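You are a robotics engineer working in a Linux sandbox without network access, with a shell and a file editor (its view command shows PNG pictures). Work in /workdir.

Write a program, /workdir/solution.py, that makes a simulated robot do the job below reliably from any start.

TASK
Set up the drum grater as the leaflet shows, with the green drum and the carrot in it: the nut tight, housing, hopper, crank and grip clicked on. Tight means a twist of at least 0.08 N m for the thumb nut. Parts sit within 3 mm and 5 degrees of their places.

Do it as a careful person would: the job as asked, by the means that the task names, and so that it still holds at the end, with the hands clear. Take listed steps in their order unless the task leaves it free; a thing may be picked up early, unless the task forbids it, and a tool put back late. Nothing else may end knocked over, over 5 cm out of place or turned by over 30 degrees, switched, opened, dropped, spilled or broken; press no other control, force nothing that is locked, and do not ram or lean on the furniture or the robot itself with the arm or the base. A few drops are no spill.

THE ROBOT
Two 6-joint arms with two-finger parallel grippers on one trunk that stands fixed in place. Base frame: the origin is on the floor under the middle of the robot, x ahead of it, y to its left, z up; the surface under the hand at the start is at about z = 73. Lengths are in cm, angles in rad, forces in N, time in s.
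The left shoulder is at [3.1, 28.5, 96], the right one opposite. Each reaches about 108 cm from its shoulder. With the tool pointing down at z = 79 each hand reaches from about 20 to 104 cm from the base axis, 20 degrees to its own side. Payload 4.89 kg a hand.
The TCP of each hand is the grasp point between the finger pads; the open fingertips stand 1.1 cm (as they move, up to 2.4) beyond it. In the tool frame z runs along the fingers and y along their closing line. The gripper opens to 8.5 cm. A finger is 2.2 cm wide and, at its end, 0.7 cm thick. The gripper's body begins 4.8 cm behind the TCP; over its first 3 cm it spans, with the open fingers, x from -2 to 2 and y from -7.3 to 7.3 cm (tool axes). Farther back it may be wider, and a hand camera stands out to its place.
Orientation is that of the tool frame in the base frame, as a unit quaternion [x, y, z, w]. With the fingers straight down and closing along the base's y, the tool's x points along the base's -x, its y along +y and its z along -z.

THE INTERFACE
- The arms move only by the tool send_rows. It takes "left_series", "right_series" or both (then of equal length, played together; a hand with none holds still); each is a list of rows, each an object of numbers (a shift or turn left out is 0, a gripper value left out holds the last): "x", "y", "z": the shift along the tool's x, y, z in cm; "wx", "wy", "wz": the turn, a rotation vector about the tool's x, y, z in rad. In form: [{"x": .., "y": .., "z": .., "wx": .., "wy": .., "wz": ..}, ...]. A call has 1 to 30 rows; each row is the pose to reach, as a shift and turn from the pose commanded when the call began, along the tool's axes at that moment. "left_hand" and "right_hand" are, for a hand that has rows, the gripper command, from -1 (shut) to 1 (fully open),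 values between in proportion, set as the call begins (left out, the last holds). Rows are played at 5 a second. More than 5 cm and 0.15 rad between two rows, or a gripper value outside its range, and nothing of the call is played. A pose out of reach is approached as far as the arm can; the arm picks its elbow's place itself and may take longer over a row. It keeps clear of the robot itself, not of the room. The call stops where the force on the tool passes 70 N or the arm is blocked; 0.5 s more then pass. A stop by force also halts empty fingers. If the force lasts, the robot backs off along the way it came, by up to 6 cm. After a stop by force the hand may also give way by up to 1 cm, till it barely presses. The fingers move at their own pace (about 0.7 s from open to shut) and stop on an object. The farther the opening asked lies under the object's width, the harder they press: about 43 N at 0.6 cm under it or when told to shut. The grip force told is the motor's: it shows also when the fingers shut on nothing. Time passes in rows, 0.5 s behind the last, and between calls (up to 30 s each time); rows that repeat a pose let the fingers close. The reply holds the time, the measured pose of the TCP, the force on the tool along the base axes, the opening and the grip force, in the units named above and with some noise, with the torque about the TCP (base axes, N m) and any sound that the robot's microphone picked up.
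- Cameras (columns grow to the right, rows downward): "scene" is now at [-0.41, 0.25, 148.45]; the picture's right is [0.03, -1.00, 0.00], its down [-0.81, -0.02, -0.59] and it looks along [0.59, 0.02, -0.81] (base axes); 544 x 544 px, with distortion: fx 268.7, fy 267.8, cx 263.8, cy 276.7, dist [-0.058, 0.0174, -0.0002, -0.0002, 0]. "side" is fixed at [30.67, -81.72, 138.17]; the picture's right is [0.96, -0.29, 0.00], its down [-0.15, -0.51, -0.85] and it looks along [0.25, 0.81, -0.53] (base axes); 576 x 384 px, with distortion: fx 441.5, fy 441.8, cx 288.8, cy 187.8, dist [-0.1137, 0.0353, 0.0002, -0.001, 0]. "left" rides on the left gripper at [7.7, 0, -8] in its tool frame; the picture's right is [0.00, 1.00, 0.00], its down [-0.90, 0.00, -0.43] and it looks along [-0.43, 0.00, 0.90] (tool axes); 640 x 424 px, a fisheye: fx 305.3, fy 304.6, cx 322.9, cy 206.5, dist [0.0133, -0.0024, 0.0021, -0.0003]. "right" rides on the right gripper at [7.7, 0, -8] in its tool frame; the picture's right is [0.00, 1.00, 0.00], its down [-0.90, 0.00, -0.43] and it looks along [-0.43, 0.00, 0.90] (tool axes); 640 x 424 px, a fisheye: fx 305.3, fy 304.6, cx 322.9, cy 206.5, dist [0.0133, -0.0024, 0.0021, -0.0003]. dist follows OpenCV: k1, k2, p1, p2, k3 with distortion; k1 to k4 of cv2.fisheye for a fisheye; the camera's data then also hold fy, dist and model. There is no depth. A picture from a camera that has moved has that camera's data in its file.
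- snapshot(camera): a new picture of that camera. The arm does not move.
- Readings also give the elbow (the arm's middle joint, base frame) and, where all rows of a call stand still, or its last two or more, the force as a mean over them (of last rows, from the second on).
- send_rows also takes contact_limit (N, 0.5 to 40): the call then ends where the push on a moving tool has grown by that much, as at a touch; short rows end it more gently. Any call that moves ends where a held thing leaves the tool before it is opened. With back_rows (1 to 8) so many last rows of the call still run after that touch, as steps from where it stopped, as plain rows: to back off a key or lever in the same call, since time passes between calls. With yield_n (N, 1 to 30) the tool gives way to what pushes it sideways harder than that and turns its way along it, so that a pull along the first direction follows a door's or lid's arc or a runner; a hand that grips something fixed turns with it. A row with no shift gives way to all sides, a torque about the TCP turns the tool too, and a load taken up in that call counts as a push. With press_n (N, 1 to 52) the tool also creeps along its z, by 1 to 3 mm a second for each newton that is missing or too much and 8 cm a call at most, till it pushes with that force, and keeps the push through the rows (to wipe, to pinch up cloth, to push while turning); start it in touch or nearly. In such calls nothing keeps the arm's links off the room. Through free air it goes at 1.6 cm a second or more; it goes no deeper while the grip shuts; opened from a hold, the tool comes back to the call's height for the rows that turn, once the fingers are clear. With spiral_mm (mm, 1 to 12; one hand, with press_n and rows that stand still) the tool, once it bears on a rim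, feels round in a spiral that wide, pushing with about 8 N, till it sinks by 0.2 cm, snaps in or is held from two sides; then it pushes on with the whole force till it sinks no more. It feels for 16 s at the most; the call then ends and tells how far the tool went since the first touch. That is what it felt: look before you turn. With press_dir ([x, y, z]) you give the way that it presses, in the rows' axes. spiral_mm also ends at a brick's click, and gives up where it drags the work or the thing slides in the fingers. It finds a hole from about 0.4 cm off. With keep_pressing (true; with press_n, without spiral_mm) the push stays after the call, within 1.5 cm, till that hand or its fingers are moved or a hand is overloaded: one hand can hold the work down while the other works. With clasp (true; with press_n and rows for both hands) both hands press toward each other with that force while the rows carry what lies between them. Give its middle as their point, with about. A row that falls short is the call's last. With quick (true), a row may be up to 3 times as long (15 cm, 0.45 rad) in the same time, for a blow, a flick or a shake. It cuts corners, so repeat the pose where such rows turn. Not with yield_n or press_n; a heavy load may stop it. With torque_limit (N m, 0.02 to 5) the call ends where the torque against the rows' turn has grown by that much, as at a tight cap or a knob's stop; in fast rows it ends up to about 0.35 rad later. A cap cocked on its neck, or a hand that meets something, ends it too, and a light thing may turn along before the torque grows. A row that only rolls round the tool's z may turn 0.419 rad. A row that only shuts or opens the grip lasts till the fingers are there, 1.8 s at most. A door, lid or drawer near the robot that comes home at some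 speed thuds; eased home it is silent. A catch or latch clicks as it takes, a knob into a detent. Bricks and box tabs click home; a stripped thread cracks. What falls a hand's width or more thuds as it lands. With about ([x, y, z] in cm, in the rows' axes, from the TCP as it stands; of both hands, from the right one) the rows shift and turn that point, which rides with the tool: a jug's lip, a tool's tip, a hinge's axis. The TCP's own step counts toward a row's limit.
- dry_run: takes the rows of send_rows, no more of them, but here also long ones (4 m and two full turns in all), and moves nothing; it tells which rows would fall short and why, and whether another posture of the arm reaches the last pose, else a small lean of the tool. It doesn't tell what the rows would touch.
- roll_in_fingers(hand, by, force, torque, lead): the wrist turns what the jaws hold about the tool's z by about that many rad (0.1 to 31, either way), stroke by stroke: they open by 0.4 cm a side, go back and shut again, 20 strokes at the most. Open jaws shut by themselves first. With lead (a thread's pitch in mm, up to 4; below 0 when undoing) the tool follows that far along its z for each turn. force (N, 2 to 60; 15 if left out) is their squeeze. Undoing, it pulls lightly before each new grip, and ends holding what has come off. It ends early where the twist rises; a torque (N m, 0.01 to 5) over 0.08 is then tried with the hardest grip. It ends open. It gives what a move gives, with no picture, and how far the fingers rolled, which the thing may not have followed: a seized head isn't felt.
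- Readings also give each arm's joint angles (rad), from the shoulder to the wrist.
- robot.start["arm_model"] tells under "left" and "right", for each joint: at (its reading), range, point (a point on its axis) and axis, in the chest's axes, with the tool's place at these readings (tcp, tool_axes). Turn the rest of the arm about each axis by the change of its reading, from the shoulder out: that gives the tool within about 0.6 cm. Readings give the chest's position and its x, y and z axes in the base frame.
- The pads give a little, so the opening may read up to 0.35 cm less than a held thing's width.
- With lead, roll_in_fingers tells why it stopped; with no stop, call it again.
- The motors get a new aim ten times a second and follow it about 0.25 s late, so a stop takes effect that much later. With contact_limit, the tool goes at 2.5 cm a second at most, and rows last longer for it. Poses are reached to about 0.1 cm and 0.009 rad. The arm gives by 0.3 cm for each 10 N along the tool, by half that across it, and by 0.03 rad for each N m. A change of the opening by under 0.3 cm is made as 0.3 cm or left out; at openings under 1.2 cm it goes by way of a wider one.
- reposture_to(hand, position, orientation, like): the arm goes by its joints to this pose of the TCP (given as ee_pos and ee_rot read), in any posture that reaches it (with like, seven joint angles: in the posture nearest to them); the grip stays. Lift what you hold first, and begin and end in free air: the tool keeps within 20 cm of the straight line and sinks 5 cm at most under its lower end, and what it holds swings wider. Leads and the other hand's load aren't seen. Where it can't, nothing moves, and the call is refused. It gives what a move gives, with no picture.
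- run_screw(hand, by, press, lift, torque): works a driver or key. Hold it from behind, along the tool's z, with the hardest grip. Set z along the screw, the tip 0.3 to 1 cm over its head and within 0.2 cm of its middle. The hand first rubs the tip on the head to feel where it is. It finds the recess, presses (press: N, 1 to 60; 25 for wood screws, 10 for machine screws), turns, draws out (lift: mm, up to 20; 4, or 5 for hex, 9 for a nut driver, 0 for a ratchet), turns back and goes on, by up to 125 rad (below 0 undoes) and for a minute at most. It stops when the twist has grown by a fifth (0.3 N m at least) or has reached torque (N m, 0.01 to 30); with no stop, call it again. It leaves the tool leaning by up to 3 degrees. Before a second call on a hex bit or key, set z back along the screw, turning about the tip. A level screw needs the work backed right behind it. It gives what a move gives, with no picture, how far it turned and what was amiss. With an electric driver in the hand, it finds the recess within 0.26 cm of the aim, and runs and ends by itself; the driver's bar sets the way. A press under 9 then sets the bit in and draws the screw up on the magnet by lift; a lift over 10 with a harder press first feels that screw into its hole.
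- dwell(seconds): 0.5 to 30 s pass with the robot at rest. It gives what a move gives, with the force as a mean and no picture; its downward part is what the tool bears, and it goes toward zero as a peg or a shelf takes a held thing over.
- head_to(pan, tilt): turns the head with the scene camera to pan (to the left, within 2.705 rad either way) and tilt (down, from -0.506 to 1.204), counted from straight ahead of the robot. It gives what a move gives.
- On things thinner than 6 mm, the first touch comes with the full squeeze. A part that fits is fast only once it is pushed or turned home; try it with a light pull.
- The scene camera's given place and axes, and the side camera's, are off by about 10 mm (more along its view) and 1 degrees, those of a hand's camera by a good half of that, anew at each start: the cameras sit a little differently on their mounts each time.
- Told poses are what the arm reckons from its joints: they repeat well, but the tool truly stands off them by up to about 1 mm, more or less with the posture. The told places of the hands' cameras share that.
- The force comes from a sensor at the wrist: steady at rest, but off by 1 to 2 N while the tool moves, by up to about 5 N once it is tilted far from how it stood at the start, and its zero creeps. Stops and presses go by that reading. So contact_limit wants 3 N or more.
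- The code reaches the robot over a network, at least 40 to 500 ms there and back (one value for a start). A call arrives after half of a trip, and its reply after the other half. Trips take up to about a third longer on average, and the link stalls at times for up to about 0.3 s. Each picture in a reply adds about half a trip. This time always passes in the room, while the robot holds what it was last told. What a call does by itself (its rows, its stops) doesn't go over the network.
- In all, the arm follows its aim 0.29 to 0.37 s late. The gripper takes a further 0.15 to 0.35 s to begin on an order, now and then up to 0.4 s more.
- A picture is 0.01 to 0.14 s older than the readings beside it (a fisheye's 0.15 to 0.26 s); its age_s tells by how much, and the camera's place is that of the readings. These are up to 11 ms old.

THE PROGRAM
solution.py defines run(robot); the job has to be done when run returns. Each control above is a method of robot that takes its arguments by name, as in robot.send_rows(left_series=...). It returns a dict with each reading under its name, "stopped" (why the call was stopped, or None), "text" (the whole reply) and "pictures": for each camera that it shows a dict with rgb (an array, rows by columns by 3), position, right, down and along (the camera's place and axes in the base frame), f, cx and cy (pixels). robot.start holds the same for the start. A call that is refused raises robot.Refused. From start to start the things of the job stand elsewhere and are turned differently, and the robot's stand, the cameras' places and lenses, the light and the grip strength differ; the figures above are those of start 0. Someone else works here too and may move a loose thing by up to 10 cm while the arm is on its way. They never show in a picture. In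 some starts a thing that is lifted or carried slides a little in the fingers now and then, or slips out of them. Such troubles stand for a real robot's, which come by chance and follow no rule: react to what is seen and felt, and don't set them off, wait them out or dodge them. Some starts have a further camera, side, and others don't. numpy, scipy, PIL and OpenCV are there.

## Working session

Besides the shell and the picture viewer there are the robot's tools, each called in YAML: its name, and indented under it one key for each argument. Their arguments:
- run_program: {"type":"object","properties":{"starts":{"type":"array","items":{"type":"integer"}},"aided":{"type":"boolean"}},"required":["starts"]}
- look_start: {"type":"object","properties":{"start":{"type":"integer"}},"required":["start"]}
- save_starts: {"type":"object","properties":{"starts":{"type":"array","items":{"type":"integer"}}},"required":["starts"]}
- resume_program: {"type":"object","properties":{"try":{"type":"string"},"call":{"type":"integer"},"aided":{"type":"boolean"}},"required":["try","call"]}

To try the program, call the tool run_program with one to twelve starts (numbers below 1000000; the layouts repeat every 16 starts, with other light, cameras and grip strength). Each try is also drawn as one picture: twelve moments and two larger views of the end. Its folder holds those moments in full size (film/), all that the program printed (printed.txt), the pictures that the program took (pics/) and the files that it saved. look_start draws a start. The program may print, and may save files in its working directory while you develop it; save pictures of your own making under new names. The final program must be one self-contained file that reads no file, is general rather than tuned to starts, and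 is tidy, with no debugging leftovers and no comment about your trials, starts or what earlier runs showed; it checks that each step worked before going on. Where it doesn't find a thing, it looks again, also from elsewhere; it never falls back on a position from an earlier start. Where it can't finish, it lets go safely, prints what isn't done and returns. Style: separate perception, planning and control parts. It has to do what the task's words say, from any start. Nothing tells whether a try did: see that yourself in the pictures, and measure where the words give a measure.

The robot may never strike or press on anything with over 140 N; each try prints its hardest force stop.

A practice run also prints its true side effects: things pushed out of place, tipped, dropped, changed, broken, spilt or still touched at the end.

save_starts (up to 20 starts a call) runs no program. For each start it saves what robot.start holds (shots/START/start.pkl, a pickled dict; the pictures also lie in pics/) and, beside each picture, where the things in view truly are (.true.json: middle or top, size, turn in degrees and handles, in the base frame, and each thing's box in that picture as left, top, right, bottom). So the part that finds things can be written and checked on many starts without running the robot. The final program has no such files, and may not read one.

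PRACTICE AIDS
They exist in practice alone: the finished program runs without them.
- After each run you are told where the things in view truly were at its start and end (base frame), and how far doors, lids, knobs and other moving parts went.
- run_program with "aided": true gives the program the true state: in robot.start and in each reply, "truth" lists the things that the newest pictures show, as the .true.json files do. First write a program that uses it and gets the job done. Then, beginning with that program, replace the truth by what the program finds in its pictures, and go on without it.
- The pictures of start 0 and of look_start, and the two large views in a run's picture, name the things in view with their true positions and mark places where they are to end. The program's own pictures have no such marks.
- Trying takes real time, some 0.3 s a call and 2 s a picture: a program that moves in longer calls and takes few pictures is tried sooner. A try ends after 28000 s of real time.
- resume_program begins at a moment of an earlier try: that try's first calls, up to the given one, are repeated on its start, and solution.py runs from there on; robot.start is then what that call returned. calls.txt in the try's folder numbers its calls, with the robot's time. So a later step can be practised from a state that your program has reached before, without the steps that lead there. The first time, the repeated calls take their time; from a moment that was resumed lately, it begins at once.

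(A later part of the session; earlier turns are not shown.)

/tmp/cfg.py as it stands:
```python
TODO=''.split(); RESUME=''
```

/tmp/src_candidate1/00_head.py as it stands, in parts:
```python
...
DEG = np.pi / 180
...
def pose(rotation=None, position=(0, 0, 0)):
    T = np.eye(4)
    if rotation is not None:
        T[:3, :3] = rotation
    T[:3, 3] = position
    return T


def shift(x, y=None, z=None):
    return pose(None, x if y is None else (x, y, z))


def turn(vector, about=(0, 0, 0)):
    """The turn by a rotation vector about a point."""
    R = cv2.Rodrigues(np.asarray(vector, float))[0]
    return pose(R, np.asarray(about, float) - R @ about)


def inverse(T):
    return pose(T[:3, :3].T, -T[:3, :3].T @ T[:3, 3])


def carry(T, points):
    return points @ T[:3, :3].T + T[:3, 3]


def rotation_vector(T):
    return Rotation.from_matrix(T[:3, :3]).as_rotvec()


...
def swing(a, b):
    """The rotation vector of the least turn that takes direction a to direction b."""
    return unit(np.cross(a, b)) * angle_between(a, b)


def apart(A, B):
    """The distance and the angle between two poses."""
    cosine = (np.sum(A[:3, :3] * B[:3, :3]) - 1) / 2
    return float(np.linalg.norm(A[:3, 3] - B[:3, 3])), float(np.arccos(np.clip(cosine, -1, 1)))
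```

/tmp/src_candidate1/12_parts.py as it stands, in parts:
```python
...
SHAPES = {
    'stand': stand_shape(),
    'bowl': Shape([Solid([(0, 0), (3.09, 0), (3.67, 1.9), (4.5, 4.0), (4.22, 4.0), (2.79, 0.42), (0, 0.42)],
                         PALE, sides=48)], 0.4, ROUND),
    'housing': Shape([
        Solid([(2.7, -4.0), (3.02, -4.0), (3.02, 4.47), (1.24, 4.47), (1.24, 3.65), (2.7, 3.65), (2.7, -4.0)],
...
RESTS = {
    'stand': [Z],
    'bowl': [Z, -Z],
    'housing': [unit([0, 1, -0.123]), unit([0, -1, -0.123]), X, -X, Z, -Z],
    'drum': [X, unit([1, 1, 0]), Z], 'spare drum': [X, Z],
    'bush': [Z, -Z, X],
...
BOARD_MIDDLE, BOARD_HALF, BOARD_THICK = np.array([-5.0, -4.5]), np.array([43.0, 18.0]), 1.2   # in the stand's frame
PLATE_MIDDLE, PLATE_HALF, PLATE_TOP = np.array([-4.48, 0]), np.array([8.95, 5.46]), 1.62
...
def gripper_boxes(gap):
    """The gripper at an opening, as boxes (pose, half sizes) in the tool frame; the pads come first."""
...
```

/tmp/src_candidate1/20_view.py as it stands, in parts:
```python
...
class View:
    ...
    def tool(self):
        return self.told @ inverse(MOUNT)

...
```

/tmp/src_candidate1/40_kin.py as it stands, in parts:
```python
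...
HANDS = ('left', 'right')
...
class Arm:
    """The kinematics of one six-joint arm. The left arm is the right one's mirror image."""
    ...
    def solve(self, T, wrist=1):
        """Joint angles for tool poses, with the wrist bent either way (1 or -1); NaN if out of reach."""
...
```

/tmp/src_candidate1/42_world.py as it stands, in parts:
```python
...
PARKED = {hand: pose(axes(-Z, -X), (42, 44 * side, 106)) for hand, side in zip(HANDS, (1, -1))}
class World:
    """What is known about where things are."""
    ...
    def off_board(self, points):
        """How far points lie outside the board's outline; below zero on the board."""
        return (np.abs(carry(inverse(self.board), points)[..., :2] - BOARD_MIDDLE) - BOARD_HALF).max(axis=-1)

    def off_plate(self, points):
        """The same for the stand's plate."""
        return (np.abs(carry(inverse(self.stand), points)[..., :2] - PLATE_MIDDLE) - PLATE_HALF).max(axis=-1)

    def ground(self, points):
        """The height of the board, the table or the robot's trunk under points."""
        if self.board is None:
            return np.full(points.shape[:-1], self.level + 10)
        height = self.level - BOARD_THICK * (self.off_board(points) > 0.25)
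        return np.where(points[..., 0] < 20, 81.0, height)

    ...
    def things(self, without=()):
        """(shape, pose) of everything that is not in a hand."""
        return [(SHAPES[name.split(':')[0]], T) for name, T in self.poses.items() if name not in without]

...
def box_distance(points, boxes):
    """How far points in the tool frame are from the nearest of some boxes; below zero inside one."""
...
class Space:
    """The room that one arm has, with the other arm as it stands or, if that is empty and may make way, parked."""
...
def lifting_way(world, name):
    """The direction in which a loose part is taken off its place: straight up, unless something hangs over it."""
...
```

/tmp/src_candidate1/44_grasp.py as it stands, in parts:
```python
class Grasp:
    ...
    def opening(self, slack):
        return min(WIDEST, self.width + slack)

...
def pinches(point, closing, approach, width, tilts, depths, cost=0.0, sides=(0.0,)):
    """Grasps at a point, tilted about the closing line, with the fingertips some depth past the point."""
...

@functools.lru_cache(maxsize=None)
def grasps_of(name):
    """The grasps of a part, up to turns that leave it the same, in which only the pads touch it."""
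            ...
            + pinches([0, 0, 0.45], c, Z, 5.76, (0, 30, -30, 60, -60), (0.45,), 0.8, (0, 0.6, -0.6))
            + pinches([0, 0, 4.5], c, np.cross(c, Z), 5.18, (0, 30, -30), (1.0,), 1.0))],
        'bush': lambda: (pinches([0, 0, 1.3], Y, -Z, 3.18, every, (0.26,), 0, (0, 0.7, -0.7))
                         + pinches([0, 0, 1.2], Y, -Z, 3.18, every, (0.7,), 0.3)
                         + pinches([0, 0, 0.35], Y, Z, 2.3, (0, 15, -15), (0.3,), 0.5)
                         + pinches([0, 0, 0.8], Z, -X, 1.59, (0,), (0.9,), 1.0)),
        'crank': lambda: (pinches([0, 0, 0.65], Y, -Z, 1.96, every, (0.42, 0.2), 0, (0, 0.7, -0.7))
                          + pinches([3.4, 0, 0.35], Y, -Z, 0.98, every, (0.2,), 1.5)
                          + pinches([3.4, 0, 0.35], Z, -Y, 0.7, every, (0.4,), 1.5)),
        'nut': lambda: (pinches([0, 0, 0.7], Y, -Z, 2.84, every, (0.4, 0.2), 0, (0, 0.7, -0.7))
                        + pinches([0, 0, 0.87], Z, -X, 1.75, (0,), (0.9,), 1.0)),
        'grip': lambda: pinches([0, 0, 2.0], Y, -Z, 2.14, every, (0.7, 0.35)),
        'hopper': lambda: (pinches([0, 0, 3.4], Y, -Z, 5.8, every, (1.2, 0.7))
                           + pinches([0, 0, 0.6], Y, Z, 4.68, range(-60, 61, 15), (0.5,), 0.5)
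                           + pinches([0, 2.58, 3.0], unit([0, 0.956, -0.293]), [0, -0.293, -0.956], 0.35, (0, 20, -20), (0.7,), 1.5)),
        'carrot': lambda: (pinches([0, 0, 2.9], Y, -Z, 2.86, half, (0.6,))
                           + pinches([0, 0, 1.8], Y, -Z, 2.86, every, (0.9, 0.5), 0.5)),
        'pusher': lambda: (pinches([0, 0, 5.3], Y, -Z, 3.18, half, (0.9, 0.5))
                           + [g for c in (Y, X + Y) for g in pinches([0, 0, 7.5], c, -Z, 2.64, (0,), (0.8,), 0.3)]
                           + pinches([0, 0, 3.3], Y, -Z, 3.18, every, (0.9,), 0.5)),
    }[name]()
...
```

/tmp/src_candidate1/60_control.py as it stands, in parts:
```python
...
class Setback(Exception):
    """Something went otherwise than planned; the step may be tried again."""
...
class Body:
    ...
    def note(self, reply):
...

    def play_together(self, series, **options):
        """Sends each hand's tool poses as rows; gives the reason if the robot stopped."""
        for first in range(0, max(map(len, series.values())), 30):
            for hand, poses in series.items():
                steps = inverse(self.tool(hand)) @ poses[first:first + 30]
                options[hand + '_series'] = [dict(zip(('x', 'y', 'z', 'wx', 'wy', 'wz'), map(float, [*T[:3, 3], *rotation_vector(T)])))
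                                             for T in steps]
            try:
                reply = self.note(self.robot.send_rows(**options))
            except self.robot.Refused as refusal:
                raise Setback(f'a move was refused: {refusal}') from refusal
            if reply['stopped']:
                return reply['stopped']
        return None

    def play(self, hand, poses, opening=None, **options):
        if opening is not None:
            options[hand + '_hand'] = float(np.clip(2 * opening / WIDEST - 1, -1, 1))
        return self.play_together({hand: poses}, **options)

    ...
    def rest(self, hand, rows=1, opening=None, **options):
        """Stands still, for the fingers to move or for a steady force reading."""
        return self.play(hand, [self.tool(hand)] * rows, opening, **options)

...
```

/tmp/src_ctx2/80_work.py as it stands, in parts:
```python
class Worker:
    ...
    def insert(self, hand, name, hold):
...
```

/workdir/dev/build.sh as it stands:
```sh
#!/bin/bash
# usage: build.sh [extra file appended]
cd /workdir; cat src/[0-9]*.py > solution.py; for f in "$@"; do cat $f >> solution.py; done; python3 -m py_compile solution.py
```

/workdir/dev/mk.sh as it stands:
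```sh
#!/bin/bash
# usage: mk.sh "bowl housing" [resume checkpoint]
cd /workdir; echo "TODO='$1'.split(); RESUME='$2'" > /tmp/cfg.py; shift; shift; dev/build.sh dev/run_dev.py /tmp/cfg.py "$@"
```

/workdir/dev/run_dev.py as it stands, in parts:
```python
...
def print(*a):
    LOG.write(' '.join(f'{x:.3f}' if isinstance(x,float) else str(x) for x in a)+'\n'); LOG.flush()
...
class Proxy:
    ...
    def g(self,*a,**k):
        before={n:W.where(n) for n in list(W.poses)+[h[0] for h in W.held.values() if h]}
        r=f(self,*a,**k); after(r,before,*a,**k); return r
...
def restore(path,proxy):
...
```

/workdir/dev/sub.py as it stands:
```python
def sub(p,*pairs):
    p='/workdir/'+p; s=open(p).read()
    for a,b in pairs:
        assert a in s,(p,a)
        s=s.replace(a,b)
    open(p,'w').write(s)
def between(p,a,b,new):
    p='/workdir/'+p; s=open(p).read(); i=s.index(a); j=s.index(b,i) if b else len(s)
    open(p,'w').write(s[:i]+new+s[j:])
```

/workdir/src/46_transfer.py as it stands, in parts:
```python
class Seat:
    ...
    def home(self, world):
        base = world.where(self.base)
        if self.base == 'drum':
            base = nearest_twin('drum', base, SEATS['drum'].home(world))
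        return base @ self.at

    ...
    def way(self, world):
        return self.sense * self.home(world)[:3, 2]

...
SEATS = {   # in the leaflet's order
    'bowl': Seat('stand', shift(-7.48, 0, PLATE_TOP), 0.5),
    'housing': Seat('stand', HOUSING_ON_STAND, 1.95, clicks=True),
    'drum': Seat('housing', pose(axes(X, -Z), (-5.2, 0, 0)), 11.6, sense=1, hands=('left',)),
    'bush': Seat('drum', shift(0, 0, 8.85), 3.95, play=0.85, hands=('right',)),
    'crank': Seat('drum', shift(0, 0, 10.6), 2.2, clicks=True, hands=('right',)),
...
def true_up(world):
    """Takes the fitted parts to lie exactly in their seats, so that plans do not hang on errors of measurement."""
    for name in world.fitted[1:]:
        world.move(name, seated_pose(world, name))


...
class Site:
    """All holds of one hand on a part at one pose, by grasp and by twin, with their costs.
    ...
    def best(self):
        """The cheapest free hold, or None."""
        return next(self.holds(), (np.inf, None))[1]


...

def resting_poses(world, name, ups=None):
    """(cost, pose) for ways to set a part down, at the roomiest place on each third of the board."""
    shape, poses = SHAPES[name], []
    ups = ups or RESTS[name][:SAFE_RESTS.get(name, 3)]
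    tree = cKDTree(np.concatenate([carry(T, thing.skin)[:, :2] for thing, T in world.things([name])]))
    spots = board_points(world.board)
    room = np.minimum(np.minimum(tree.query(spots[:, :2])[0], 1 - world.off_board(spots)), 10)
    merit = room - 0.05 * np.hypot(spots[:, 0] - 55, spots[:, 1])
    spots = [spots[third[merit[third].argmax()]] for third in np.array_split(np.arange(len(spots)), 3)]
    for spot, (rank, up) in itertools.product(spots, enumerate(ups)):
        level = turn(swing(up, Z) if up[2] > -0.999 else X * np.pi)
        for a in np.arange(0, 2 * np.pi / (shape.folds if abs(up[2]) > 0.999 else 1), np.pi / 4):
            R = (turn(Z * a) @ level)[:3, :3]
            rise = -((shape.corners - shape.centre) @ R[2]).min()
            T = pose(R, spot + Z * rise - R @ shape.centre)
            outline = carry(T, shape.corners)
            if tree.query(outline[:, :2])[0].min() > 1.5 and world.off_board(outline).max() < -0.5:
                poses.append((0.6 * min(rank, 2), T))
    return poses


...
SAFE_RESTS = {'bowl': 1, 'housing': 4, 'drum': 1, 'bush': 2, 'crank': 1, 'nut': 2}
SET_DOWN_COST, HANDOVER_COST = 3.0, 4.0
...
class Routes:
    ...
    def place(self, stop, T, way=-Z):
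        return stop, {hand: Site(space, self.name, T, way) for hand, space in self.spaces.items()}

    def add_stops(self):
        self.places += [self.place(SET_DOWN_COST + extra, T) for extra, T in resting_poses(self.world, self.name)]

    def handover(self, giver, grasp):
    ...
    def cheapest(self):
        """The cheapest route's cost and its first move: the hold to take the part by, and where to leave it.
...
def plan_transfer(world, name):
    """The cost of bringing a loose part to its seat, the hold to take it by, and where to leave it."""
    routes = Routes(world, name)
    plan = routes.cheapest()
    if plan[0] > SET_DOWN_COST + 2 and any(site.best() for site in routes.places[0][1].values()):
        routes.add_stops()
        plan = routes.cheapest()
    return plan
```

```bash
cd /workdir; cat dev/t10.py; cat src/50_find.py; cat src/40_kin.py
```

```text
# planner completeness: a part dropped in each rest pose at random places
exec(open('/workdir/dev/t7.py').read().split("if __name__")[0])
def drop(w,name,up,rng,box):
    shape=SHAPES[name]
    tree=cKDTree(np.concatenate([carry(T,t.skin)[:,:2] for t,T in w.things([name])]))
    while True:
        spot=carry(w.board,np.array([rng.uniform(*box[0]),rng.uniform(*box[1]),0]))
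        R=(turn(Z*rng.uniform(0,7))@turn(swing(up,Z) if up[2]>-0.999 else X*np.pi))[:3,:3]
        rise=-((shape.corners-shape.centre)@R[2]).min(); T=pose(R,spot+Z*rise-R@shape.centre)
        o=carry(T,shape.corners)
        if tree.query(o[:,:2])[0].min()>1.5 and w.off_board(o).max()<0: return T
if __name__=='__main__':
  for name in sys.argv[2:]:
    for s in map(int,sys.argv[1].split(',')):
        w=staged(s,name,True); rng=np.random.default_rng(s)
        for up in RESTS[name]:
            out=[]
            for k in range(2):
                w.poses[name]=drop(w,name,up,rng,((-30,30),(-18,10))); out.append(full(w,name)[0])
            print(name,s,np.round(up,1),' | '.join(out),flush=True)


LOOSE_PARTS = ('housing', 'bowl', 'drum', 'spare drum', 'hopper', 'pusher', 'carrot', 'crank', 'nut', 'grip', 'bush')
CLEAR, SURE, LIKELY = 0.66, 0.55, 0.4   # qualities of a fit
UPRIGHT = stiffness(3.0, (0.002, 0.002, 1.0))


def ends_swapped(name, T):
    """The poses that a part may as well be said to have: either end of the carrot can be its top."""
    if name != 'carrot':
        return [T]
    return [P for P in (T, T @ turn(X * np.pi, SHAPES[name].centre)) if P[2, 2] > -0.5]


def supported(world, name, points):
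    """Whether a part with these points on its skin rests on the table, the board, the stand's plate or its rack."""
    def lowest(margin):
        ground = world.level - BOARD_THICK * (world.off_board(points) > margin) + PLATE_TOP * (world.off_plate(points) < margin)
        return np.percentile(points[:, 2] - ground, 1)

    return lowest(-0.6) > -0.5 and lowest(0.4) < 0.6 + RESTING_ON.get(name, 0)


def plausible(world, name, T, fit):
    """Whether a loose part could lie so: in its seat, or not inside another thing and, unless clearly seen, on the ground."""
    if name in SEATS and SEATS[name].begun(world, T):
        return True
    shape = SHAPES[name]
    points = carry(T, shape.skin)
    if fit < CLEAR and not supported(world, name, points):
        return False
    centre = carry(T, shape.centre)
    if 'leaflet' in world.poses:
        x, y, z = carry(inverse(world.poses['leaflet']), centre)
        if abs(x) < 21 and y > 0.58 * z - 1.2:
            return False
    for other_shape, where in world.things([name, 'leaflet', *world.vague()]):
        local = carry(inverse(where), np.vstack([centre, (points[::7] + centre) / 2]))
        if np.linalg.norm(local[0] - other_shape.centre) < other_shape.radius + shape.radius:
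            if np.mean(cKDTree(other_shape.skin).query(local)[0] < 0.45) > 0.25:
                return False
    return True


def work_spots(world, near=None, reach=0.0):
    """The middles of the tiles that cover the board and the table round it, or of those within reach of some points."""
    grid = itertools.product(np.arange(-51, 47, 6.0), np.arange(-24, 29, 6.0), (0,))
    spots = carry(world.board, np.array(list(grid), float))[:, :2]
    if near is None:
        return spots
    return spots[np.linalg.norm(spots[:, None] - np.array(near)[:, :2], axis=2).min(axis=1) < reach]


def locate(world, name, views, spots, tile=6.0, guesses=(), refuted=()):
    """The best (quality, pose) of a loose part around some spots, other than at poses that have proved false."""
    shape = SHAPES[name]
    blockers = world.blockers(name)

    def levels(spot):
        return world.levels(spot, tile / 2 + 0.7 * shape.radius)

    def ranked(poses):
        results = [(fit, ends_swapped(name, T)[0]) for fit, T in settle(name, poses, views, blockers)]
        return [(fit, T) for fit, T in results
                if plausible(world, name, T, fit) and not any(alike(name, T, false, 2.0, 4.0) for false in refuted)]

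    rough = candidates(name, views, spots, tile, levels, count=10)
    found = ranked([*guesses, *rough])
    if not found or found[0][0] < SURE + 0.07:
        places = [carry(T, shape.centre)[:2] for T in [T for _, T in found[:2]] + rough[:4]]
        places = [p for i, p in enumerate(places) if all(np.linalg.norm(p - q) > 2 for q in places[:i])]
        found += ranked(candidates(name, views, places, 5.0, levels, anyhow=True, count=10))
    return max(found, key=lambda r: r[0], default=(0.0, None))


def locate_stand(views, level):
    """The best (quality, pose) of the stand, in views from cameras whose mounts are not yet known."""
    shape, results = SHAPES['stand'], []
    spots = list(itertools.product(range(36, 100, 12), range(-48, 49, 12)))
    for T in candidates('stand', views, spots, 12, lambda spot: [level], count=8):
        T = refine(shape, T, views, ROUGH, UPRIGHT, calibrate=True)
        results.append((quality(shape, T, views), T))
        for view in views:
            view.mount.error = np.eye(4)
    return max(results, key=lambda r: r[0], default=(0.0, None))


def relocate_stand(world, shape, views, blockers):
    """The best (quality, pose) of the stand after it has been shifted by up to a hand's width."""
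    guesses = candidates('stand', views, work_spots(world, [carry(world.stand, SHAPES['stand'].centre)], 14), 6.0,
                         lambda spot: [world.level])
    guesses += [world.stand @ shift(x, y, 0) for x, y in ((0, 0), (-2, 0), (2, 0), (0, -2), (0, 2))]
    fits = [refine(shape, T, views, ROUGH, stiffness((3, 3, 0.08), (0.002, 0.002, 1.0)), blockers)
            for T in guesses if apart(T, world.stand)[1] < 45 * DEG]
    return max(((quality(shape, T, views, blockers), T) for T in fits), key=lambda r: r[0])


def locate_bystander(name, zone, views):
    """The best (quality, pose) of the leaflet or the pot in a zone of the table."""
    shape = BYSTANDERS[name][0]
    front = carry(zone, np.array([(x, -12.0, z) for x in range(-20, 21, 5) for z in (0, 8)]))
    views = sorted(views, key=lambda view: -view.shows(view.project(front)).sum())[:6]

    def best(guesses):
        fits = [refine(shape, T, views, (12, 9, 6, 4, 3, 2, 1.5, 1), stiffness((9, 9, 0.1), (0.005, 0.005, 1))) for T in guesses]
        return max(((quality(shape, T, views), T) for T in fits), key=lambda r: r[0])

    _, rough = best([zone @ shift(x, y, 0) @ turn(Z * a * DEG) for x in (-5, 0, 5) for y in (-15, -12, -9, -6, -1) for a in (-4, 4)])
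    return best([rough @ shift(x, 0, 0) for x in np.arange(-7.5, 8, 1.5)])


def measure_lying(world, name, T, views):
    """The exact pose of a loose part. One that stands about upright is taken to stand level, unless it is seen to lean."""
    shape = SHAPES[name]
    blockers = in_the_way(world.blockers(name), views, carry(T, shape.centre), shape.radius)
    T = refine(shape, T, views, FINE, LOOSE, blockers)
    up = T[:3, 2] * np.sign(T[2, 2])
    if angle_between(up, Z) < 12 * DEG:
        level = refine(shape, turn(swing(up, Z), carry(T, shape.centre)) @ T, views, FINE[1:], UPRIGHT, blockers)
        if angle_between(up, Z) < 4 * DEG or quality(shape, level, views, blockers) > quality(shape, T, views, blockers):
            return level
    return T


def slid_poses(name, lies, gap):
    """The poses in the tool frame to which a part can slide and turn between the pads while they stay this far apart."""
    skin = carry(lies, SHAPES[name].skin)
    skin = skin[np.abs(skin[:, 1]) < gap / 2 + 1.4]
    skin = skin[::1 + len(skin) // 700]
    steps, tip = np.arange(-3, 3.1, 0.3), fingertip(gap)
    shifts = np.array(list(itertools.product(steps, (0,), steps)))
    poses = []
    for angle in np.arange(-48, 49, 6) * DEG:
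        turned = turn(Y * angle, Z * 1.5)
        x, y, z = (carry(turned, skin) + shifts[:, None]).transpose(2, 0, 1)
        pinched = (np.abs(x) < 1.1) & (z < tip) & (z > tip - 3.8)
        width = y.max(axis=1, where=pinched, initial=-9) - y.min(axis=1, where=pinched, initial=9)
        in_palm = ((np.abs(x) < 1.5) & (np.abs(y) < 2.3) & (z < -4.9)).any(axis=1)
        poses += [shift(s) @ turned @ lies for s in shifts[(np.abs(width - gap) < 0.45) & ~in_palm]]
    return np.reshape(poses, (-1, 4, 4))


def slid_candidates(name, tool, lies, gap, views, count=8):
    """The likeliest poses of a part that has slid in the fingers."""
    shape, kept = SHAPES[name], []
    poses = tool @ slid_poses(name, lies, gap)
    if len(poses):
        scores = search(shape, views, poses[:, :3, :3], poses[:, :3, :3] @ shape.centre + poses[:, :3, 3], np.zeros((1, 3)), 0.3)
        for T in poses[np.argsort(-scores[:, 0])[:40 * count]]:
            if len(kept) < count and not any(alike(name, T, K, 0.55, 13 * DEG) for K in kept):
                kept.append(T)
    return kept


def rack_under(world, name):
    """The pose of the rack that a drum or the crank lies on."""
    T = world.poses[name]
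    return pose(axes(Z, T[:3, 0] if name == 'crank' else np.cross(T[:3, 2], Z)), [*T[:2, 3], world.level])


# ---------------------------------------------------------------- planning

HANDS = ('left', 'right')


def other(hand):
    return HANDS[hand == 'left']


class Arm:
    """The kinematics of one six-joint arm. The left arm is the right one's mirror image."""

    def __init__(self, start, hand):
        model = start['arm_model'][hand]
        used = [0, 1, 3, 4, 5, 6]
        self.mirror = np.array([1.0, 1.0 if hand == 'right' else -1.0, 1.0])
        points = np.array(model['point'])[used] * self.mirror
        across = np.array([-np.sin(model['at'][0]), np.cos(model['at'][0]), 0])
        self.base = points[0] + np.array(start['chest position']) * self.mirror
        self.upper, self.fore = (np.linalg.norm(np.cross(points[i + 1] - points[i], across)) for i in (1, 2))
        self.aside = (points[4] - points[0]) @ across
        tcp, tool_z = np.array(model['tcp']) * self.mirror, np.array(model['tool_axes'][2]) * self.mirror
        self.hand = (tcp - points[4]) @ tool_z
        self.wrist = np.linalg.norm(tcp - self.hand * tool_z - points[4])
        self.low, self.high = np.array(model['range'])[used].T
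        self.high[4] = 2.5   # bent farther, the hand may meet the forearm

    def forward(self, q):
        """For rows of joint angles, the tool's poses and the points where the links meet."""
        q = np.atleast_2d(q)
        c, s = np.cos(q[:, 0]), np.sin(q[:, 0])
        ahead, across = np.column_stack([c, s, 0 * c]), np.column_stack([-s, c, 0 * c])

        def leaning(angle):
            return ahead * np.sin(angle)[:, None] + Z * np.cos(angle)[:, None]

        elbow = self.base + self.upper * leaning(q[:, 1])
        end = elbow + self.fore * leaning(q[:, 1] + q[:, 2])
        link = leaning(q[:, 1] + q[:, 2] - q[:, 3] + np.pi / 2)
        first = end + self.aside * across
        second = first + self.wrist * link
        z = across * np.cos(q[:, 4:5]) + np.cross(across, link) * np.sin(q[:, 4:5])
        x = -link * np.cos(q[:, 5:6]) - np.cross(z, link) * np.sin(q[:, 5:6])
        T = np.zeros((len(q), 4, 4))
        T[:, :3, 0], T[:, :3, 2], T[:, :3, 3] = x * self.mirror, z * self.mirror, (second + self.hand * z) * self.mirror
        T[:, :3, 1], T[:, 3, 3] = np.cross(T[:, :3, 2], T[:, :3, 0]), 1
        return T, np.stack([self.base + 0 * elbow, elbow, end, first, second], axis=1) * self.mirror

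    def solve(self, T, wrist=1):
        """Joint angles for tool poses, with the wrist bent either way (1 or -1); NaN if out of reach."""
        T = np.reshape(T, (-1, 4, 4))
        x, z = T[:, :3, 0] * self.mirror, T[:, :3, 2] * self.mirror
        second = T[:, :3, 3] * self.mirror - self.hand * z - self.base
        with np.errstate(invalid='ignore', divide='ignore'):
            pan = np.arctan2(second[:, 1], second[:, 0]) - np.arcsin(self.aside / np.hypot(second[:, 0], second[:, 1]))
            c, s = np.cos(pan), np.sin(pan)
            ahead, across = np.column_stack([c, s, 0 * c]), np.column_stack([-s, c, 0 * c])
            link = np.cross(z, across)
            link *= wrist / np.linalg.norm(link, axis=1, keepdims=True)
            first = second - self.wrist * link
            out, up = np.sum(first * ahead, axis=1), first[:, 2]
            elbow = np.arccos((out ** 2 + up ** 2 - self.upper ** 2 - self.fore ** 2) / (2 * self.upper * self.fore))
            lift = np.arctan2(out, up) - np.arctan2(self.fore * np.sin(elbow), self.upper + self.fore * np.cos(elbow))
            pitch = lift + elbow - np.arctan2(-link[:, 2], np.sum(link * ahead, axis=1))
            pitch = (pitch - self.low[3]) % (2 * np.pi) + self.low[3]
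            bend = wrist * np.arccos(np.clip(np.sum(z * across, axis=1), -1, 1))
            roll = np.arctan2(-np.sum(x * np.cross(z, link), axis=1), -np.sum(x * link, axis=1))
            q = np.column_stack([pan, lift, elbow, pitch, bend, roll])
            spare = np.array([0.05, 0.05, 0.2, 0.05, 0.05, 0.05])
            q[~np.all((q > self.low + spare) & (q < self.high - spare), axis=1)] = np.nan
        return q
```

```bash
cd /workdir; export OPENBLAS_NUM_THREADS=1; cat > dev/t30.py <<'EOF'
# parts dropped near their seats: is there a route, any hold, or nothing?
exec(open('/workdir/dev/lib.py').read())
def load(path):
    D=pickle.load(open(path,'rb')); w=World.__new__(World); w.__dict__.update(D['world']); arms={}
    for h,d in w.arms.items(): arms[h]=Arm.__new__(Arm); arms[h].__dict__.update(d)
    w.arms=arms; w.__dict__.setdefault('balked',[]); w.steadying=False; w.held=dict.fromkeys(HANDS)
    w.joints={h:w.arms[h].solve(PARKED[h])[0] for h in HANDS}; w.gaps=dict.fromkeys(HANDS,6.0); w.tools=dict(PARKED); true_up(w); return w
def drop(w,name,rng,spread=5.0):
    shape=SHAPES[name]; seat=SEATS[name]
    tree=cKDTree(np.concatenate([carry(T,t.skin) for t,T in w.things([name])]))
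    mid=carry(seat.home(w),shape.centre)-seat.way(w)*(seat.lead+3)
    while True:
        k=rng.integers(len(RESTS[name])); up=RESTS[name][k]
        spot=np.array([*(mid[:2]+rng.normal(0,spread,2)),w.level])
        spot[2]+=PLATE_TOP*(w.off_plate(spot)<-0.5)-BOARD_THICK*(w.off_board(spot)>0)
        R=(turn(Z*rng.uniform(0,7))@turn(swing(up,Z) if up[2]>-0.999 else X*np.pi))[:3,:3]
        rise=-((shape.corners-shape.centre)@R[2]).min(); T=pose(R,spot+Z*rise-R@shape.centre)
        o=carry(T,shape.skin)
        if (o[:,2]-w.ground(o)).min()<-0.1: continue
        hi=o[o[:,2]>spot[2]+0.3]
        if tree.query(hi)[0].min()>0.25 and (spot[2]>w.level+1 or w.off_plate(o[o[:,2]<w.level+1.6]).min()>0) and np.linalg.norm(spot[:2]-w.poses.get('bowl' if name!='bowl' else 'x',shift(0,0,0))[:2,3])>4: return k,T
RUNS=sorted(glob.glob('/workdir/runs/02[6-9]_start*'))+['/workdir/runs/053_start60']
def cases(name,n):
    for i in range(n):
        rng=np.random.default_rng(i); run=RUNS[i%len(RUNS)]; w=load(f'{run}/ck_{name}.pkl'); k,w.poses[name]=drop(w,name,rng); yield i,run.split('_start')[1],k,w
if __name__=='__main__':
  for name in sys.argv[2:]:
    tally={}
    for i,run,k,w in cases(name,int(sys.argv[1])):
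        t=time.time(); cost,take,leave=plan_transfer(w,name)
        kind='route' if take else 'hold' if any(Site(Space(w,h,[name],making_way=True),name,w.poses[name],-lifting_way(w,name)).best() for h in HANDS) else 'none'
        tally[kind]=tally.get(kind,0)+1
        if kind!='route': print(' ',name,i,'start',run,'rest',k,kind,carry(inverse(w.stand)@w.poses[name],SHAPES[name].centre).round(1),round(time.time()-t,1),flush=True)
    print(name,tally,flush=True)
EOF
nohup python3 dev/t30.py 40 crank nut bush grip hopper carrot pusher housing drum bowl > /tmp/t30.txt 2>&1 &
cat > /tmp/x.py <<'EOF'

def run(robot):
    global T0
    proxy=Proxy(robot); T0=time.time()
    job=restore('/workdir/runs/053_start59/ck_grip.pkl',proxy); w,body=job.world,job.body; h='right'
    seat=SEATS['nut']; axis,centre=seat.way(w),seat.home(w)[:3,3]
    def st(l):
        T=body.tool(h); print(l,'q',w.joints[h].round(3),'solve',w.arms[h].solve(T)[0].round(3),'z.axis',np.cross(T[:3,2],axis).round(3),'pos',carry(inverse(w.stand),T[:3,3]).round(2),'gap',w.gaps[h])
    st('start'); print(robot.start['text']); N=body.tool(h)
    body.rest(h,1,4.4); st('opened')
    A=np.linspace(0,-5.6,15)[1:]
    print(w.arms[h].solve([turn(axis*a,centre)@N for a in A]).round(2))
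    print(body.play(h,[turn(axis*a,centre)@N for a in A],quick=True)); st('back'); print(body.reading['text'])
    d=inverse(turn(axis*-5.6,centre)@N)@body.tool(h); print(d[:3,3],rotation_vector(d))
    body.rest(h,3); st('rest')
    d=inverse(turn(axis*-5.6,centre)@N)@body.tool(h); print(d[:3,3],rotation_vector(d))
EOF
dev/mk.sh "" "" /tmp/x.py
```

```text
(no output)
```

resume_program:
  try: "052_start59"
  call: 294

```text
start 59: the program ran to its end; ended at 667 s after 3 calls; force stops 0; side effects: gr drum is still touched; picture: runs/054_start59/film.png
truly, at the start (base frame, cm): catch bowl middle [81.4, 32.6, 76.2], turned -134.0 degrees; green grating drum middle [69.9, 29.6, 78.2], turned 118.0 degrees; white bush middle [56.6, -7.6, 75.0], turned 94.0 degrees; carrot piece middle [95.0, -2.7, 74.4], turned 88.0 degrees; wooden pusher middle [72.1, 17.4, 78.4], turned -45.0 degrees; grater housing middle [90.8, -8.9, 76.8], turned 119.0 degrees; grater crank middle [71.9, -28.1, 76.4], turned -90.0 degrees; thumb nut middle [64.9, -33.1, 75.1], turned 143.0 degrees; black crank grip middle [64.8, -27.1, 75.3], turned 71.0 degrees; grater hopper middle [87.6, -27.8, 76.0], turned -174.0 degrees; yellow grating drum middle [60.4, 29.6, 78.2], turned 169.0 degrees; grey parts board middle [71.9, 3.0, 74.9], turned -90.0 degrees; grater stand middle [76.4, 2.5, 78.6], turned -90.0 degrees
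truly, at the end (base frame, cm): catch bowl middle [76.4, 5.4, 77.8], turned -152.0 degrees; green grating drum middle [76.4, -2.7, 86.3], turned 42.0 degrees; white bush middle [76.5, -6.1, 86.3], turned 0.0 degrees; carrot piece middle [95.0, -2.7, 74.4], turned 88.0 degrees; wooden pusher middle [72.1, 17.4, 78.4], turned -45.0 degrees; grater housing middle [76.4, -1.8, 88.0], turned -89.0 degrees; grater crank middle [76.5, -8.3, 83.2], turned 40.0 degrees; thumb nut middle [76.5, -9.2, 86.3], turned 3.0 degrees; black crank grip middle [64.8, -27.1, 75.3], turned 71.0 degrees; grater hopper middle [87.6, -27.8, 76.0], turned -174.0 degrees; grater stand middle [76.4, 2.5, 78.6], turned -90.0 degrees; grey parts board middle [71.9, 3.0, 74.9], turned -90.0 degrees; yellow grating drum middle [60.4, 29.6, 78.2], turned 171.0 degrees; grater leaflet middle [105.6, 26.7, 86.3], turned -93.0 degrees
```

```bash
cd /workdir; cut -c1-260 runs/054_start59/log.txt; cat /tmp/t30.txt
```

```text
start q [-0.091  1.203  0.834 -0.077  0.096  3.042] solve [nan nan nan nan nan nan] z.axis [-0.046 -0.     0.01 ] pos [ 8.65  0.2  12.17] gap 2.750
t: 658.1
left_ee_pos: [76.42, 3.94, 86.96]
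left_ee_rot: [0.703, 0.711, 0.004, -0.001]
left_force: [3.2, 0.5, -0.2]
left_wrist_torque: [-0.09, 0.07, 0.19]
left_finger_gap: 5.64
left_grasp_force: 29.4
left_joint angles: [0.33, 0.85, 0.0, 1.056, 1.908, 1.58, -1.23]
left_elbow: [36.0, 30.98, 124.0]
right_ee_pos: [76.6, -10.74, 86.3]
right_ee_rot: [-0.367, 0.584, 0.61, 0.39]
right_force: [-7.7, 2.8, 6.5]
right_wrist_torque: [0.44, 0.06, 0.34]
right_finger_gap: 2.75
right_grasp_force: 29.4
right_joint angles: [-0.091, 1.203, 0.0, 0.834, -0.077, 0.096, 3.042]
right_elbow: [45.62, -44.89, 111.29]
right joints allow a turn about the tool's z of: [0.175, -6.109]
chest position: [-0.03, 0.01, 95.99]
chest axes: [[1.0, -0.0001, 0.0004], [0.0001, 1.0, 0.0], [-0.0004, 0.0, 1.0]]
head pan, tilt: [0.059, 0.876]
  #291 t661  r1 right_hand=0.04 F [-3.4 -0.1 -0.6] M [-0.03  0.13 -0.04] gap 4.400 P [ 8.71  0.16 12.2 ] LF [-0.6  0.5 -0.1] [-0.02 -0.17  0.04] LP [-5.96  0.02 12.79]  
opened q [-0.091  1.199  0.841 -0.068  0.096  3.047] solve [nan nan nan nan nan nan] z.axis [-0.046 -0.     0.01 ] pos [ 8.64  0.18 12.18] gap 4.400
[[-0.09  1.18  0.86  0.02  0.11  2.73]
 [-0.09  1.16  0.9   0.14  0.12  2.45]
 [-0.09  1.12  0.95  0.29  0.13  2.17]
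 [-0.09  1.08  1.02  0.45  0.14  1.91]
 [-0.09  1.04  1.09  0.62  0.14  1.64]
 [-0.09  1.01  1.16  0.79  0.13  1.38]
 [-0.09  0.97  1.23  0.95  0.12  1.1 ]
 [-0.09  0.95  1.29  1.09  0.11  0.8 ]
 [-0.09  0.94  1.33  1.19  0.09  0.47]
 [-0.09  0.93  1.35  1.21  0.07  0.08]
 [-0.09  0.95  1.31  1.07  0.06 -0.44]
 [-0.09  1.    1.19  0.69  0.05 -1.15]
 [-0.09  1.1   1.01  0.23  0.05 -1.93]
 [-0.09  1.17  0.89 -0.03  0.06 -2.53]]
  #292 t665  r14 quick=True F [-4.  -1.  -0.6] M [-0.03  0.13 -0.16] gap 4.400 P [ 8.87  0.33 11.89] LF [-0.8  1.  -0. ] [-0.06 -0.15  0.07] LP [-5.96 -0.01 12.8 ]  
None
back q [-0.094  0.995  1.206  0.728  0.03  -1.92 ] solve [-0.094  0.994  1.208  0.727  0.03  -1.921] z.axis [ 0.005 -0.     0.066] pos [ 8.8   0.35 11.87] gap 4.400
t: 665.0
left_ee_pos: [76.4, 3.94, 86.93]
left_ee_rot: [0.705, 0.709, 0.003, -0.001]
left_force: [1.0, 0.8, 0.0]
left_wrist_torque: [-0.15, 0.06, 0.07]
left_finger_gap: 5.64
left_grasp_force: 29.6
left_joint angles: [0.33, 0.85, 0.0, 1.059, 1.909, 1.576, -1.236]
left_elbow: [36.01, 30.99, 124.11]
right_ee_pos: [76.75, -10.89, 86.0]
right_ee_rot: [-0.134, 0.695, 0.683, 0.178]
right_force: [-1.0, 4.0, -0.6]
right_wrist_torque: [0.13, 0.03, -0.16]
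right_finger_gap: 4.4
right_grasp_force: 0.1
right_joint angles: [-0.094, 0.995, 0.0, 1.206, 0.728, 0.03, -1.92]
right_elbow: [41.52, -44.58, 119.11]
right joints allow a turn about the tool's z of: [5.934, -0.698]
chest position: [-0.02, 0.01, 95.99]
chest axes: [[1.0, -0.0001, 0.0002], [0.0001, 1.0, 0.0], [-0.0002, 0.0, 1.0]]
head pan, tilt: [0.059, 0.876]
[-0.095 -0.24  -0.149] [ 0.044 -0.012  0.   ]
  #293 t666  r3  F [-3.4 -0.5 -0.4] M [-0.04  0.1  -0.11] gap 4.400 P    
rest q [-0.093  0.998  1.199  0.719  0.035 -1.923] solve [-0.093  1.002  1.192  0.701  0.035 -1.939] z.axis [ 0.005 -0.     0.06 ] pos [ 8.77  0.38 11.83] gap 4.400
[-0.104 -0.29  -0.12 ] [ 0.042 -0.006  0.001]
  crank 1 start 25 rest 1 none [9.9 4.2 0.9] 0.5
  crank 2 start 33 rest 1 none [5.8 9.1 0.8] 0.7
  crank 4 start 101 rest 3 hold [ 5.7 -5.8  0.9] 1.4
  crank 6 start 39 rest 1 hold [24.3  8.9  0.9] 0.6
  crank 8 start 117 rest 2 hold [11.6 -9.5  0.8] 0.6
  crank 9 start 41 rest 1 hold [19.8  1.2  0.8] 0.7
  crank 11 start 43 rest 0 none [5.4 6.9 1.3] 0.6
  crank 12 start 44 rest 1 hold [17.6  8.1  0.8] 1.5
  crank 16 start 48 rest 2 hold [13.5  9.2  0.8] 0.7
  crank 19 start 20 rest 2 none [9.4 4.9 0.8] 0.5
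  crank 20 start 25 rest 1 hold [14.   2.1  0.9] 0.7
  crank 23 start 101 rest 2 none [20.6 -5.9  0.8] 0.4
  crank 27 start 117 rest 0 none [10.8  6.2  1.4] 0.5
  crank 28 start 41 rest 2 none [12.7  0.7  0.8] 0.5
  crank 31 start 44 rest 2 none [8.5 1.4 0.8] 0.5
  crank 32 start 45 rest 3 hold [11.6  3.8  0.8] 0.9
  crank 33 start 46 rest 1 none [ 6.5 -7.8  0.8] 0.5
  crank 35 start 48 rest 0 none [5.8 3.9 1.4] 1.1
  crank 36 start 49 rest 1 none [12.8 -1.4  0.9] 0.5
  crank 39 start 25 rest 3 hold [10.6  1.5  0.9] 1.0
crank {'route': 20, 'none': 11, 'hold': 9}
  nut 2 start 33 rest 2 none [13.1 -2.6  1.4] 3.2
nut {'route': 39, 'none': 1}
  bush 23 start 101 rest 2 hold [19.9 -6.   1.6] 1.3
bush {'route': 39, 'hold': 1}
  grip 4 start 101 rest 2 none [6.1 5.5 1.8] 1.3
  grip 27 start 117 rest 0 none [11.8  6.2  1.1] 0.8
  grip 35 start 48 rest 0 none [6.7 4.  1.1] 1.5
grip {'route': 37, 'none': 3}
Traceback (most recent call last):
  File "/workdir/dev/t30.py", line 29, in <module>
    for i,run,k,w in cases(name,int(sys.argv[1])):
                     ~~~~~^^^^^^^^^^^^^^^^^^^^^^^
  File "/workdir/dev/t30.py", line 25, in cases
    rng=np.random.default_rng(i); run=RUNS[i%len(RUNS)]; w=load(f'{run}/ck_{name}.pkl'); k,w.poses[name]=drop(w,name,rng); yield i,run.split('_start')[1],k,w
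                                                           ~~~~^^^^^^^^^^^^^^^^^^^^^^^^
  File "/workdir/dev/t30.py", line 4, in load
    D=pickle.load(open(path,'rb')); w=World.__new__(World); w.__dict__.update(D['world']); arms={}
                  ~~~~^^^^^^^^^^^
FileNotFoundError: [Errno 2] No such file or directory: '/workdir/runs/027_start101/ck_hopper.pkl'
```

```bash
cd /workdir; export OPENBLAS_NUM_THREADS=1; cat > /tmp/e.py <<'EOF'
import sys; sys.path.insert(0,'/workdir/dev')
from sub import *
between('src/60_control.py','    def play_together','    def play(','''    def play_together(self, series, **options):
        """Sends each hand's tool poses as rows, with more rows in front if the first is far; gives the reason if the robot stopped."""
        stride = np.array([4.9, 0.147]) * (3 if options.get('quick') else 1)
        while max(map(len, series.values())):
            more = min(20, int(max((apart(self.tool(hand), poses[0]) / stride).max() for hand, poses in series.items())))
            for hand, poses in series.items():
                rows = [np.array([*T[:3, 3], *rotation_vector(T)]) for T in inverse(self.tool(hand)) @ poses[:30 - more]]
                rows[:0] = [rows[0] * (k + 1) / (more + 1) for k in range(more)]
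                options[hand + '_series'] = [dict(zip(('x', 'y', 'z', 'wx', 'wy', 'wz'), map(float, row))) for row in rows]
            try:
                reply = self.note(self.robot.send_rows(**options))
            except self.robot.Refused as refusal:
                raise Setback(f'a move was refused: {refusal}') from refusal
            if reply['stopped']:
                return reply['stopped']
            series = {hand: poses[30 - more:] for hand, poses in series.items()}
        return None

''')
sub('src/46_transfer.py',('''def resting_poses(world, name, ups=None):
    """(cost, pose) for ways to set a part down, at the roomiest place on each third of the board."""
    shape, poses = SHAPES[name], []
    ups = ups or RESTS[name][:SAFE_RESTS.get(name, 3)]
''','''def resting_poses(world, name, ups=None):
    """(cost, pose) for ways to set a part down, at the roomiest place on each third of the board."""
    shape, poses = SHAPES[name], []
    ups = ups or RESTS[name][:SAFE_RESTS.get(name, 3)]
'''),
('''    def add_stops(self):
        self.places += [self.place(SET_DOWN_COST + extra, T) for extra, T in resting_poses(self.world, self.name)]
''','''    def add_stops(self, ups):
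        self.places += [self.place(SET_DOWN_COST + extra, T) for extra, T in resting_poses(self.world, self.name, ups)]
'''),
('''    if plan[0] > SET_DOWN_COST + 2 and any(site.best() for site in routes.places[0][1].values()):
        routes.add_stops()
        plan = routes.cheapest()
''','''    as_it_lies = [world.poses[name][2, :3]]
    for ups, good_enough in ((None, SET_DOWN_COST + 2), (as_it_lies, 5 * SET_DOWN_COST)):
        if plan[0] > good_enough and any(site.best() for site in routes.places[0][1].values()):
            routes.add_stops(ups)
            plan = routes.cheapest()
'''))
sub('dev/t30.py',("RUNS=sorted(glob.glob('/workdir/runs/02[6-9]_start*'))+['/workdir/runs/053_start60']","RUNS=[r.replace('027_start101','028_start117') for r in sorted(glob.glob('/workdir/runs/02[6-9]_start*'))]+['/workdir/runs/053_start60']"))
EOF
python3 /tmp/e.py; grep -n "def apart" -A4 src/00_head.py; nohup python3 dev/t30.py 40 hopper carrot pusher housing drum bowl > /tmp/t30b.txt 2>&1 &
cd /workdir; time python3 dev/t30.py 40 crank
```

```text
78:def apart(A, B):
79-    """The distance and the angle between two poses."""
80-    cosine = (np.sum(A[:3, :3] * B[:3, :3]) - 1) / 2
81-    return float(np.linalg.norm(A[:3, 3] - B[:3, 3])), float(np.arccos(np.clip(cosine, -1, 1)))
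  crank 1 start 25 rest 1 none [9.9 4.2 0.9] 0.5
  crank 2 start 33 rest 1 none [5.8 9.1 0.8] 0.7
  crank 11 start 43 rest 0 none [5.4 6.9 1.3] 0.5
  crank 19 start 20 rest 2 none [9.4 4.9 0.8] 0.5
  crank 23 start 117 rest 2 none [20.6 -6.   0.8] 0.4
  crank 27 start 117 rest 0 none [10.8  6.2  1.4] 0.4
  crank 28 start 41 rest 2 none [12.7  0.7  0.8] 0.4
  crank 31 start 44 rest 2 none [8.5 1.4 0.8] 0.5
  crank 33 start 46 rest 1 none [ 6.5 -7.8  0.8] 0.5
  crank 35 start 48 rest 0 none [5.8 3.9 1.4] 1.0
  crank 36 start 49 rest 1 none [12.8 -1.4  0.9] 0.5
crank {'route': 29, 'none': 11}
real	1m34.847s
user	1m33.978s
sys	0m0.231s
```

```bash
cd /workdir; export OPENBLAS_NUM_THREADS=1; cat > dev/t31.py <<'EOF'
exec(open('/workdir/dev/t30.py').read().split("if __name__")[0])
def corner(point,closing,down,width,reach,cost,tilts=(0,30,45,60)):
    return [g for t in tilts for g in pinches(point,closing,down,width,{t,-t},((reach-1.1*np.sin(t*DEG))/np.cos(t*DEG),),cost)]
skin=SHAPES['crank'].skin
def only_pads(g):
    local = carry(inverse(g.tool), skin)
    return (box_distance(local, gripper_boxes(round(g.width, 1))[4:]).min() > 0.15 and box_distance(local, gripper_boxes(round(g.opening(1.0), 1))).min() > 0.05)
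F={}
for x in (2.5,3.4,4.6):
    F[f'armZ{x}']=[g for s in (Y,-Y) for g in corner([x,0,0.35],Z,s,0.7,0.45,2)]
    F[f'armY{x}']=corner([x,0,0.35],Y,-Z,0.98,0.22,2)
F['hubZ']=[g for s in (Y,-Y) for g in corner([0,0,0.6],Z,s,1.19,0.6,2)]
F['hubY']=corner([0,0,0.65],Y,-Z,1.96,0.45,2)
F['pin']=[g for c in (X,Y,X+Y,X-Y) for g in corner([6.4,0,2.0],c,-Z,0.74,0.9,2)]
F['pinside']=[g for s in (Y,-Y) for g in corner([6.4,0,1.9],X,s,0.74,0.3,2)]
F['endZ']=[g for s in (Y,-Y) for g in corner([6.4,0,1.39],Z,s,2.78,0.3,2)]
F={k:[g for g in v if only_pads(g)] for k,v in F.items()}; print({k:len(v) for k,v in F.items()},len(grasps_of('crank')))
for i,run,k,w in cases('crank',100):
    S={h:Space(w,h,['crank'],making_way=True) for h in HANDS}; way=-lifting_way(w,'crank')
    if any(Site(S[h],'crank',w.poses['crank'],way).best() for h in HANDS): continue
    ok=[n for n,G in F.items() if G and any(Site(S[h],'crank',w.poses['crank'],way,grasps=G).best() for h in HANDS)]
    print(i,run,'rest',k,carry(inverse(w.stand)@w.poses['crank'],SHAPES['crank'].centre).round(1),ok,flush=True)
EOF
time python3 dev/t31.py; cat /tmp/t30b.txt
```

```text
{'armZ2.5': 16, 'armY2.5': 8, 'armZ3.4': 22, 'armY3.4': 12, 'armZ4.6': 16, 'armY4.6': 14, 'hubZ': 28, 'hubY': 14, 'pin': 56, 'pinside': 16, 'endZ': 28} 306
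1 25 rest 1 [9.9 4.2 0.9] ['armZ2.5', 'armZ3.4', 'hubZ', 'pinside']
2 33 rest 1 [5.8 9.1 0.8] ['armZ3.4', 'armZ4.6', 'hubZ', 'pinside', 'endZ']
11 43 rest 0 [5.4 6.9 1.3] ['pin', 'pinside']
19 20 rest 2 [9.4 4.9 0.8] ['armZ2.5', 'armZ3.4', 'armZ4.6', 'hubZ', 'pinside', 'endZ']
23 117 rest 2 [20.6 -6.   0.8] ['armZ3.4', 'hubZ', 'pinside', 'endZ']
27 117 rest 0 [10.8  6.2  1.4] ['pin']
28 41 rest 2 [12.7  0.7  0.8] ['armZ2.5', 'armZ3.4', 'armZ4.6', 'hubZ', 'pinside', 'endZ']
31 44 rest 2 [8.5 1.4 0.8] ['armZ2.5', 'armZ3.4', 'armZ4.6', 'hubZ', 'pinside', 'endZ']
33 46 rest 1 [ 6.5 -7.8  0.8] ['armZ2.5', 'armZ3.4', 'hubZ', 'pinside', 'endZ']
35 48 rest 0 [5.8 3.9 1.4] ['pin', 'pinside']
36 49 rest 1 [12.8 -1.4  0.9] ['hubZ', 'pinside']
44 39 rest 2 [9.9 0.6 0.9] ['armZ3.4', 'armZ4.6', 'hubZ', 'endZ']
46 117 rest 2 [16.8  3.4  0.8] ['hubZ', 'pinside', 'endZ']
52 46 rest 2 [8.2 1.7 0.8] ['armZ3.4', 'armZ4.6', 'hubZ']
57 20 rest 2 [9.7 0.7 0.8] ['armZ3.4', 'armZ4.6', 'hubZ', 'pinside', 'endZ']
68 43 rest 1 [7.5 6.8 0.7] ['armZ3.4', 'hubZ', 'pinside', 'endZ']
75 60 rest 2 [9.5 2.1 0.8] ['armZ2.5', 'armZ3.4', 'armZ4.6', 'hubZ', 'pinside', 'endZ']
82 39 rest 2 [6.  5.3 0.9] ['armZ2.5', 'armZ3.4', 'armZ4.6', 'hubZ']
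87 43 rest 2 [ 9.1 -0.5  0.7] ['armZ2.5', 'armZ3.4', 'armZ4.6', 'pinside', 'endZ']
95 20 rest 1 [ 0.9 -1.3  2.5] ['armZ4.6', 'hubZ', 'endZ']
98 34 rest 1 [ 8.7 -6.2  0.8] ['armZ2.5', 'armZ3.4', 'armZ4.6', 'hubZ', 'endZ']
99 117 rest 2 [12.7  7.6  0.8] ['armZ4.6']
hopper {'route': 40}
  carrot 1 start 25 rest 1 none [-2.1  4.1  3. ] 0.7
real	0m20.590s
user	0m20.439s
sys	0m0.052s
```

```bash
cd /workdir; export OPENBLAS_NUM_THREADS=1; cat > /tmp/e.py <<'EOF'
import sys; sys.path.insert(0,'/workdir/dev')
from sub import *
sub('src/44_grasp.py',('''@functools.lru_cache(maxsize=None)
def grasps_of''','''def corner_pinches(point, closing, down, width, reach):
    """Slanting grasps for a part that lies low in a tight place: a corner of the pads reaches so far down past the point."""
    return [g for tilt in (0, 30, -30, 45, -45, 60, -60) for g in
            pinches(point, closing, down, width, (tilt,), ((reach - 1.1 * np.sin(abs(tilt) * DEG)) / np.cos(tilt * DEG),), 2.0)]


@functools.lru_cache(maxsize=None)
def grasps_of'''),
('''                          + pinches([3.4, 0, 0.35], Z, -Y, 0.7, every, (0.4,), 1.5)),
''','''                          + pinches([3.4, 0, 0.35], Z, -Y, 0.7, every, (0.4,), 1.5)
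                          + [g for down in (Y, -Y) for x in (3.4, 4.6) for g in corner_pinches([x, 0, 0.35], Z, down, 0.7, 0.45)]
                          + [g for down in (Y, -Y) for g in corner_pinches([0, 0, 0.6], Z, down, 1.19, 0.6)]
                          + [g for c in (X, Y, X + Y, X - Y) for g in corner_pinches([6.4, 0, 2.0], c, -Z, 0.74, 0.9)]),
'''),
('''        'grip': lambda: pinches([0, 0, 2.0], Y, -Z, 2.14, every, (0.7, 0.35)),
''','''        'grip': lambda: (pinches([0, 0, 2.0], Y, -Z, 2.14, every, (0.7, 0.35))
                         + pinches([0, 0, 1.76], Z, -X, 3.52, (0,), (0.7, 0.3), 2.0)),
'''))
EOF
python3 /tmp/e.py; time python3 dev/t30.py 60 crank grip; cat /tmp/t30b.txt
```

```text
crank {'route': 60}
  grip 4 start 117 rest 2 none [6.  5.3 1.8] 1.2
  grip 27 start 117 rest 0 none [11.8  6.2  1.1] 0.8
Still running in the background as job /tmp/bash_jobs.1000/717144dfb867 (pid 13528).
```

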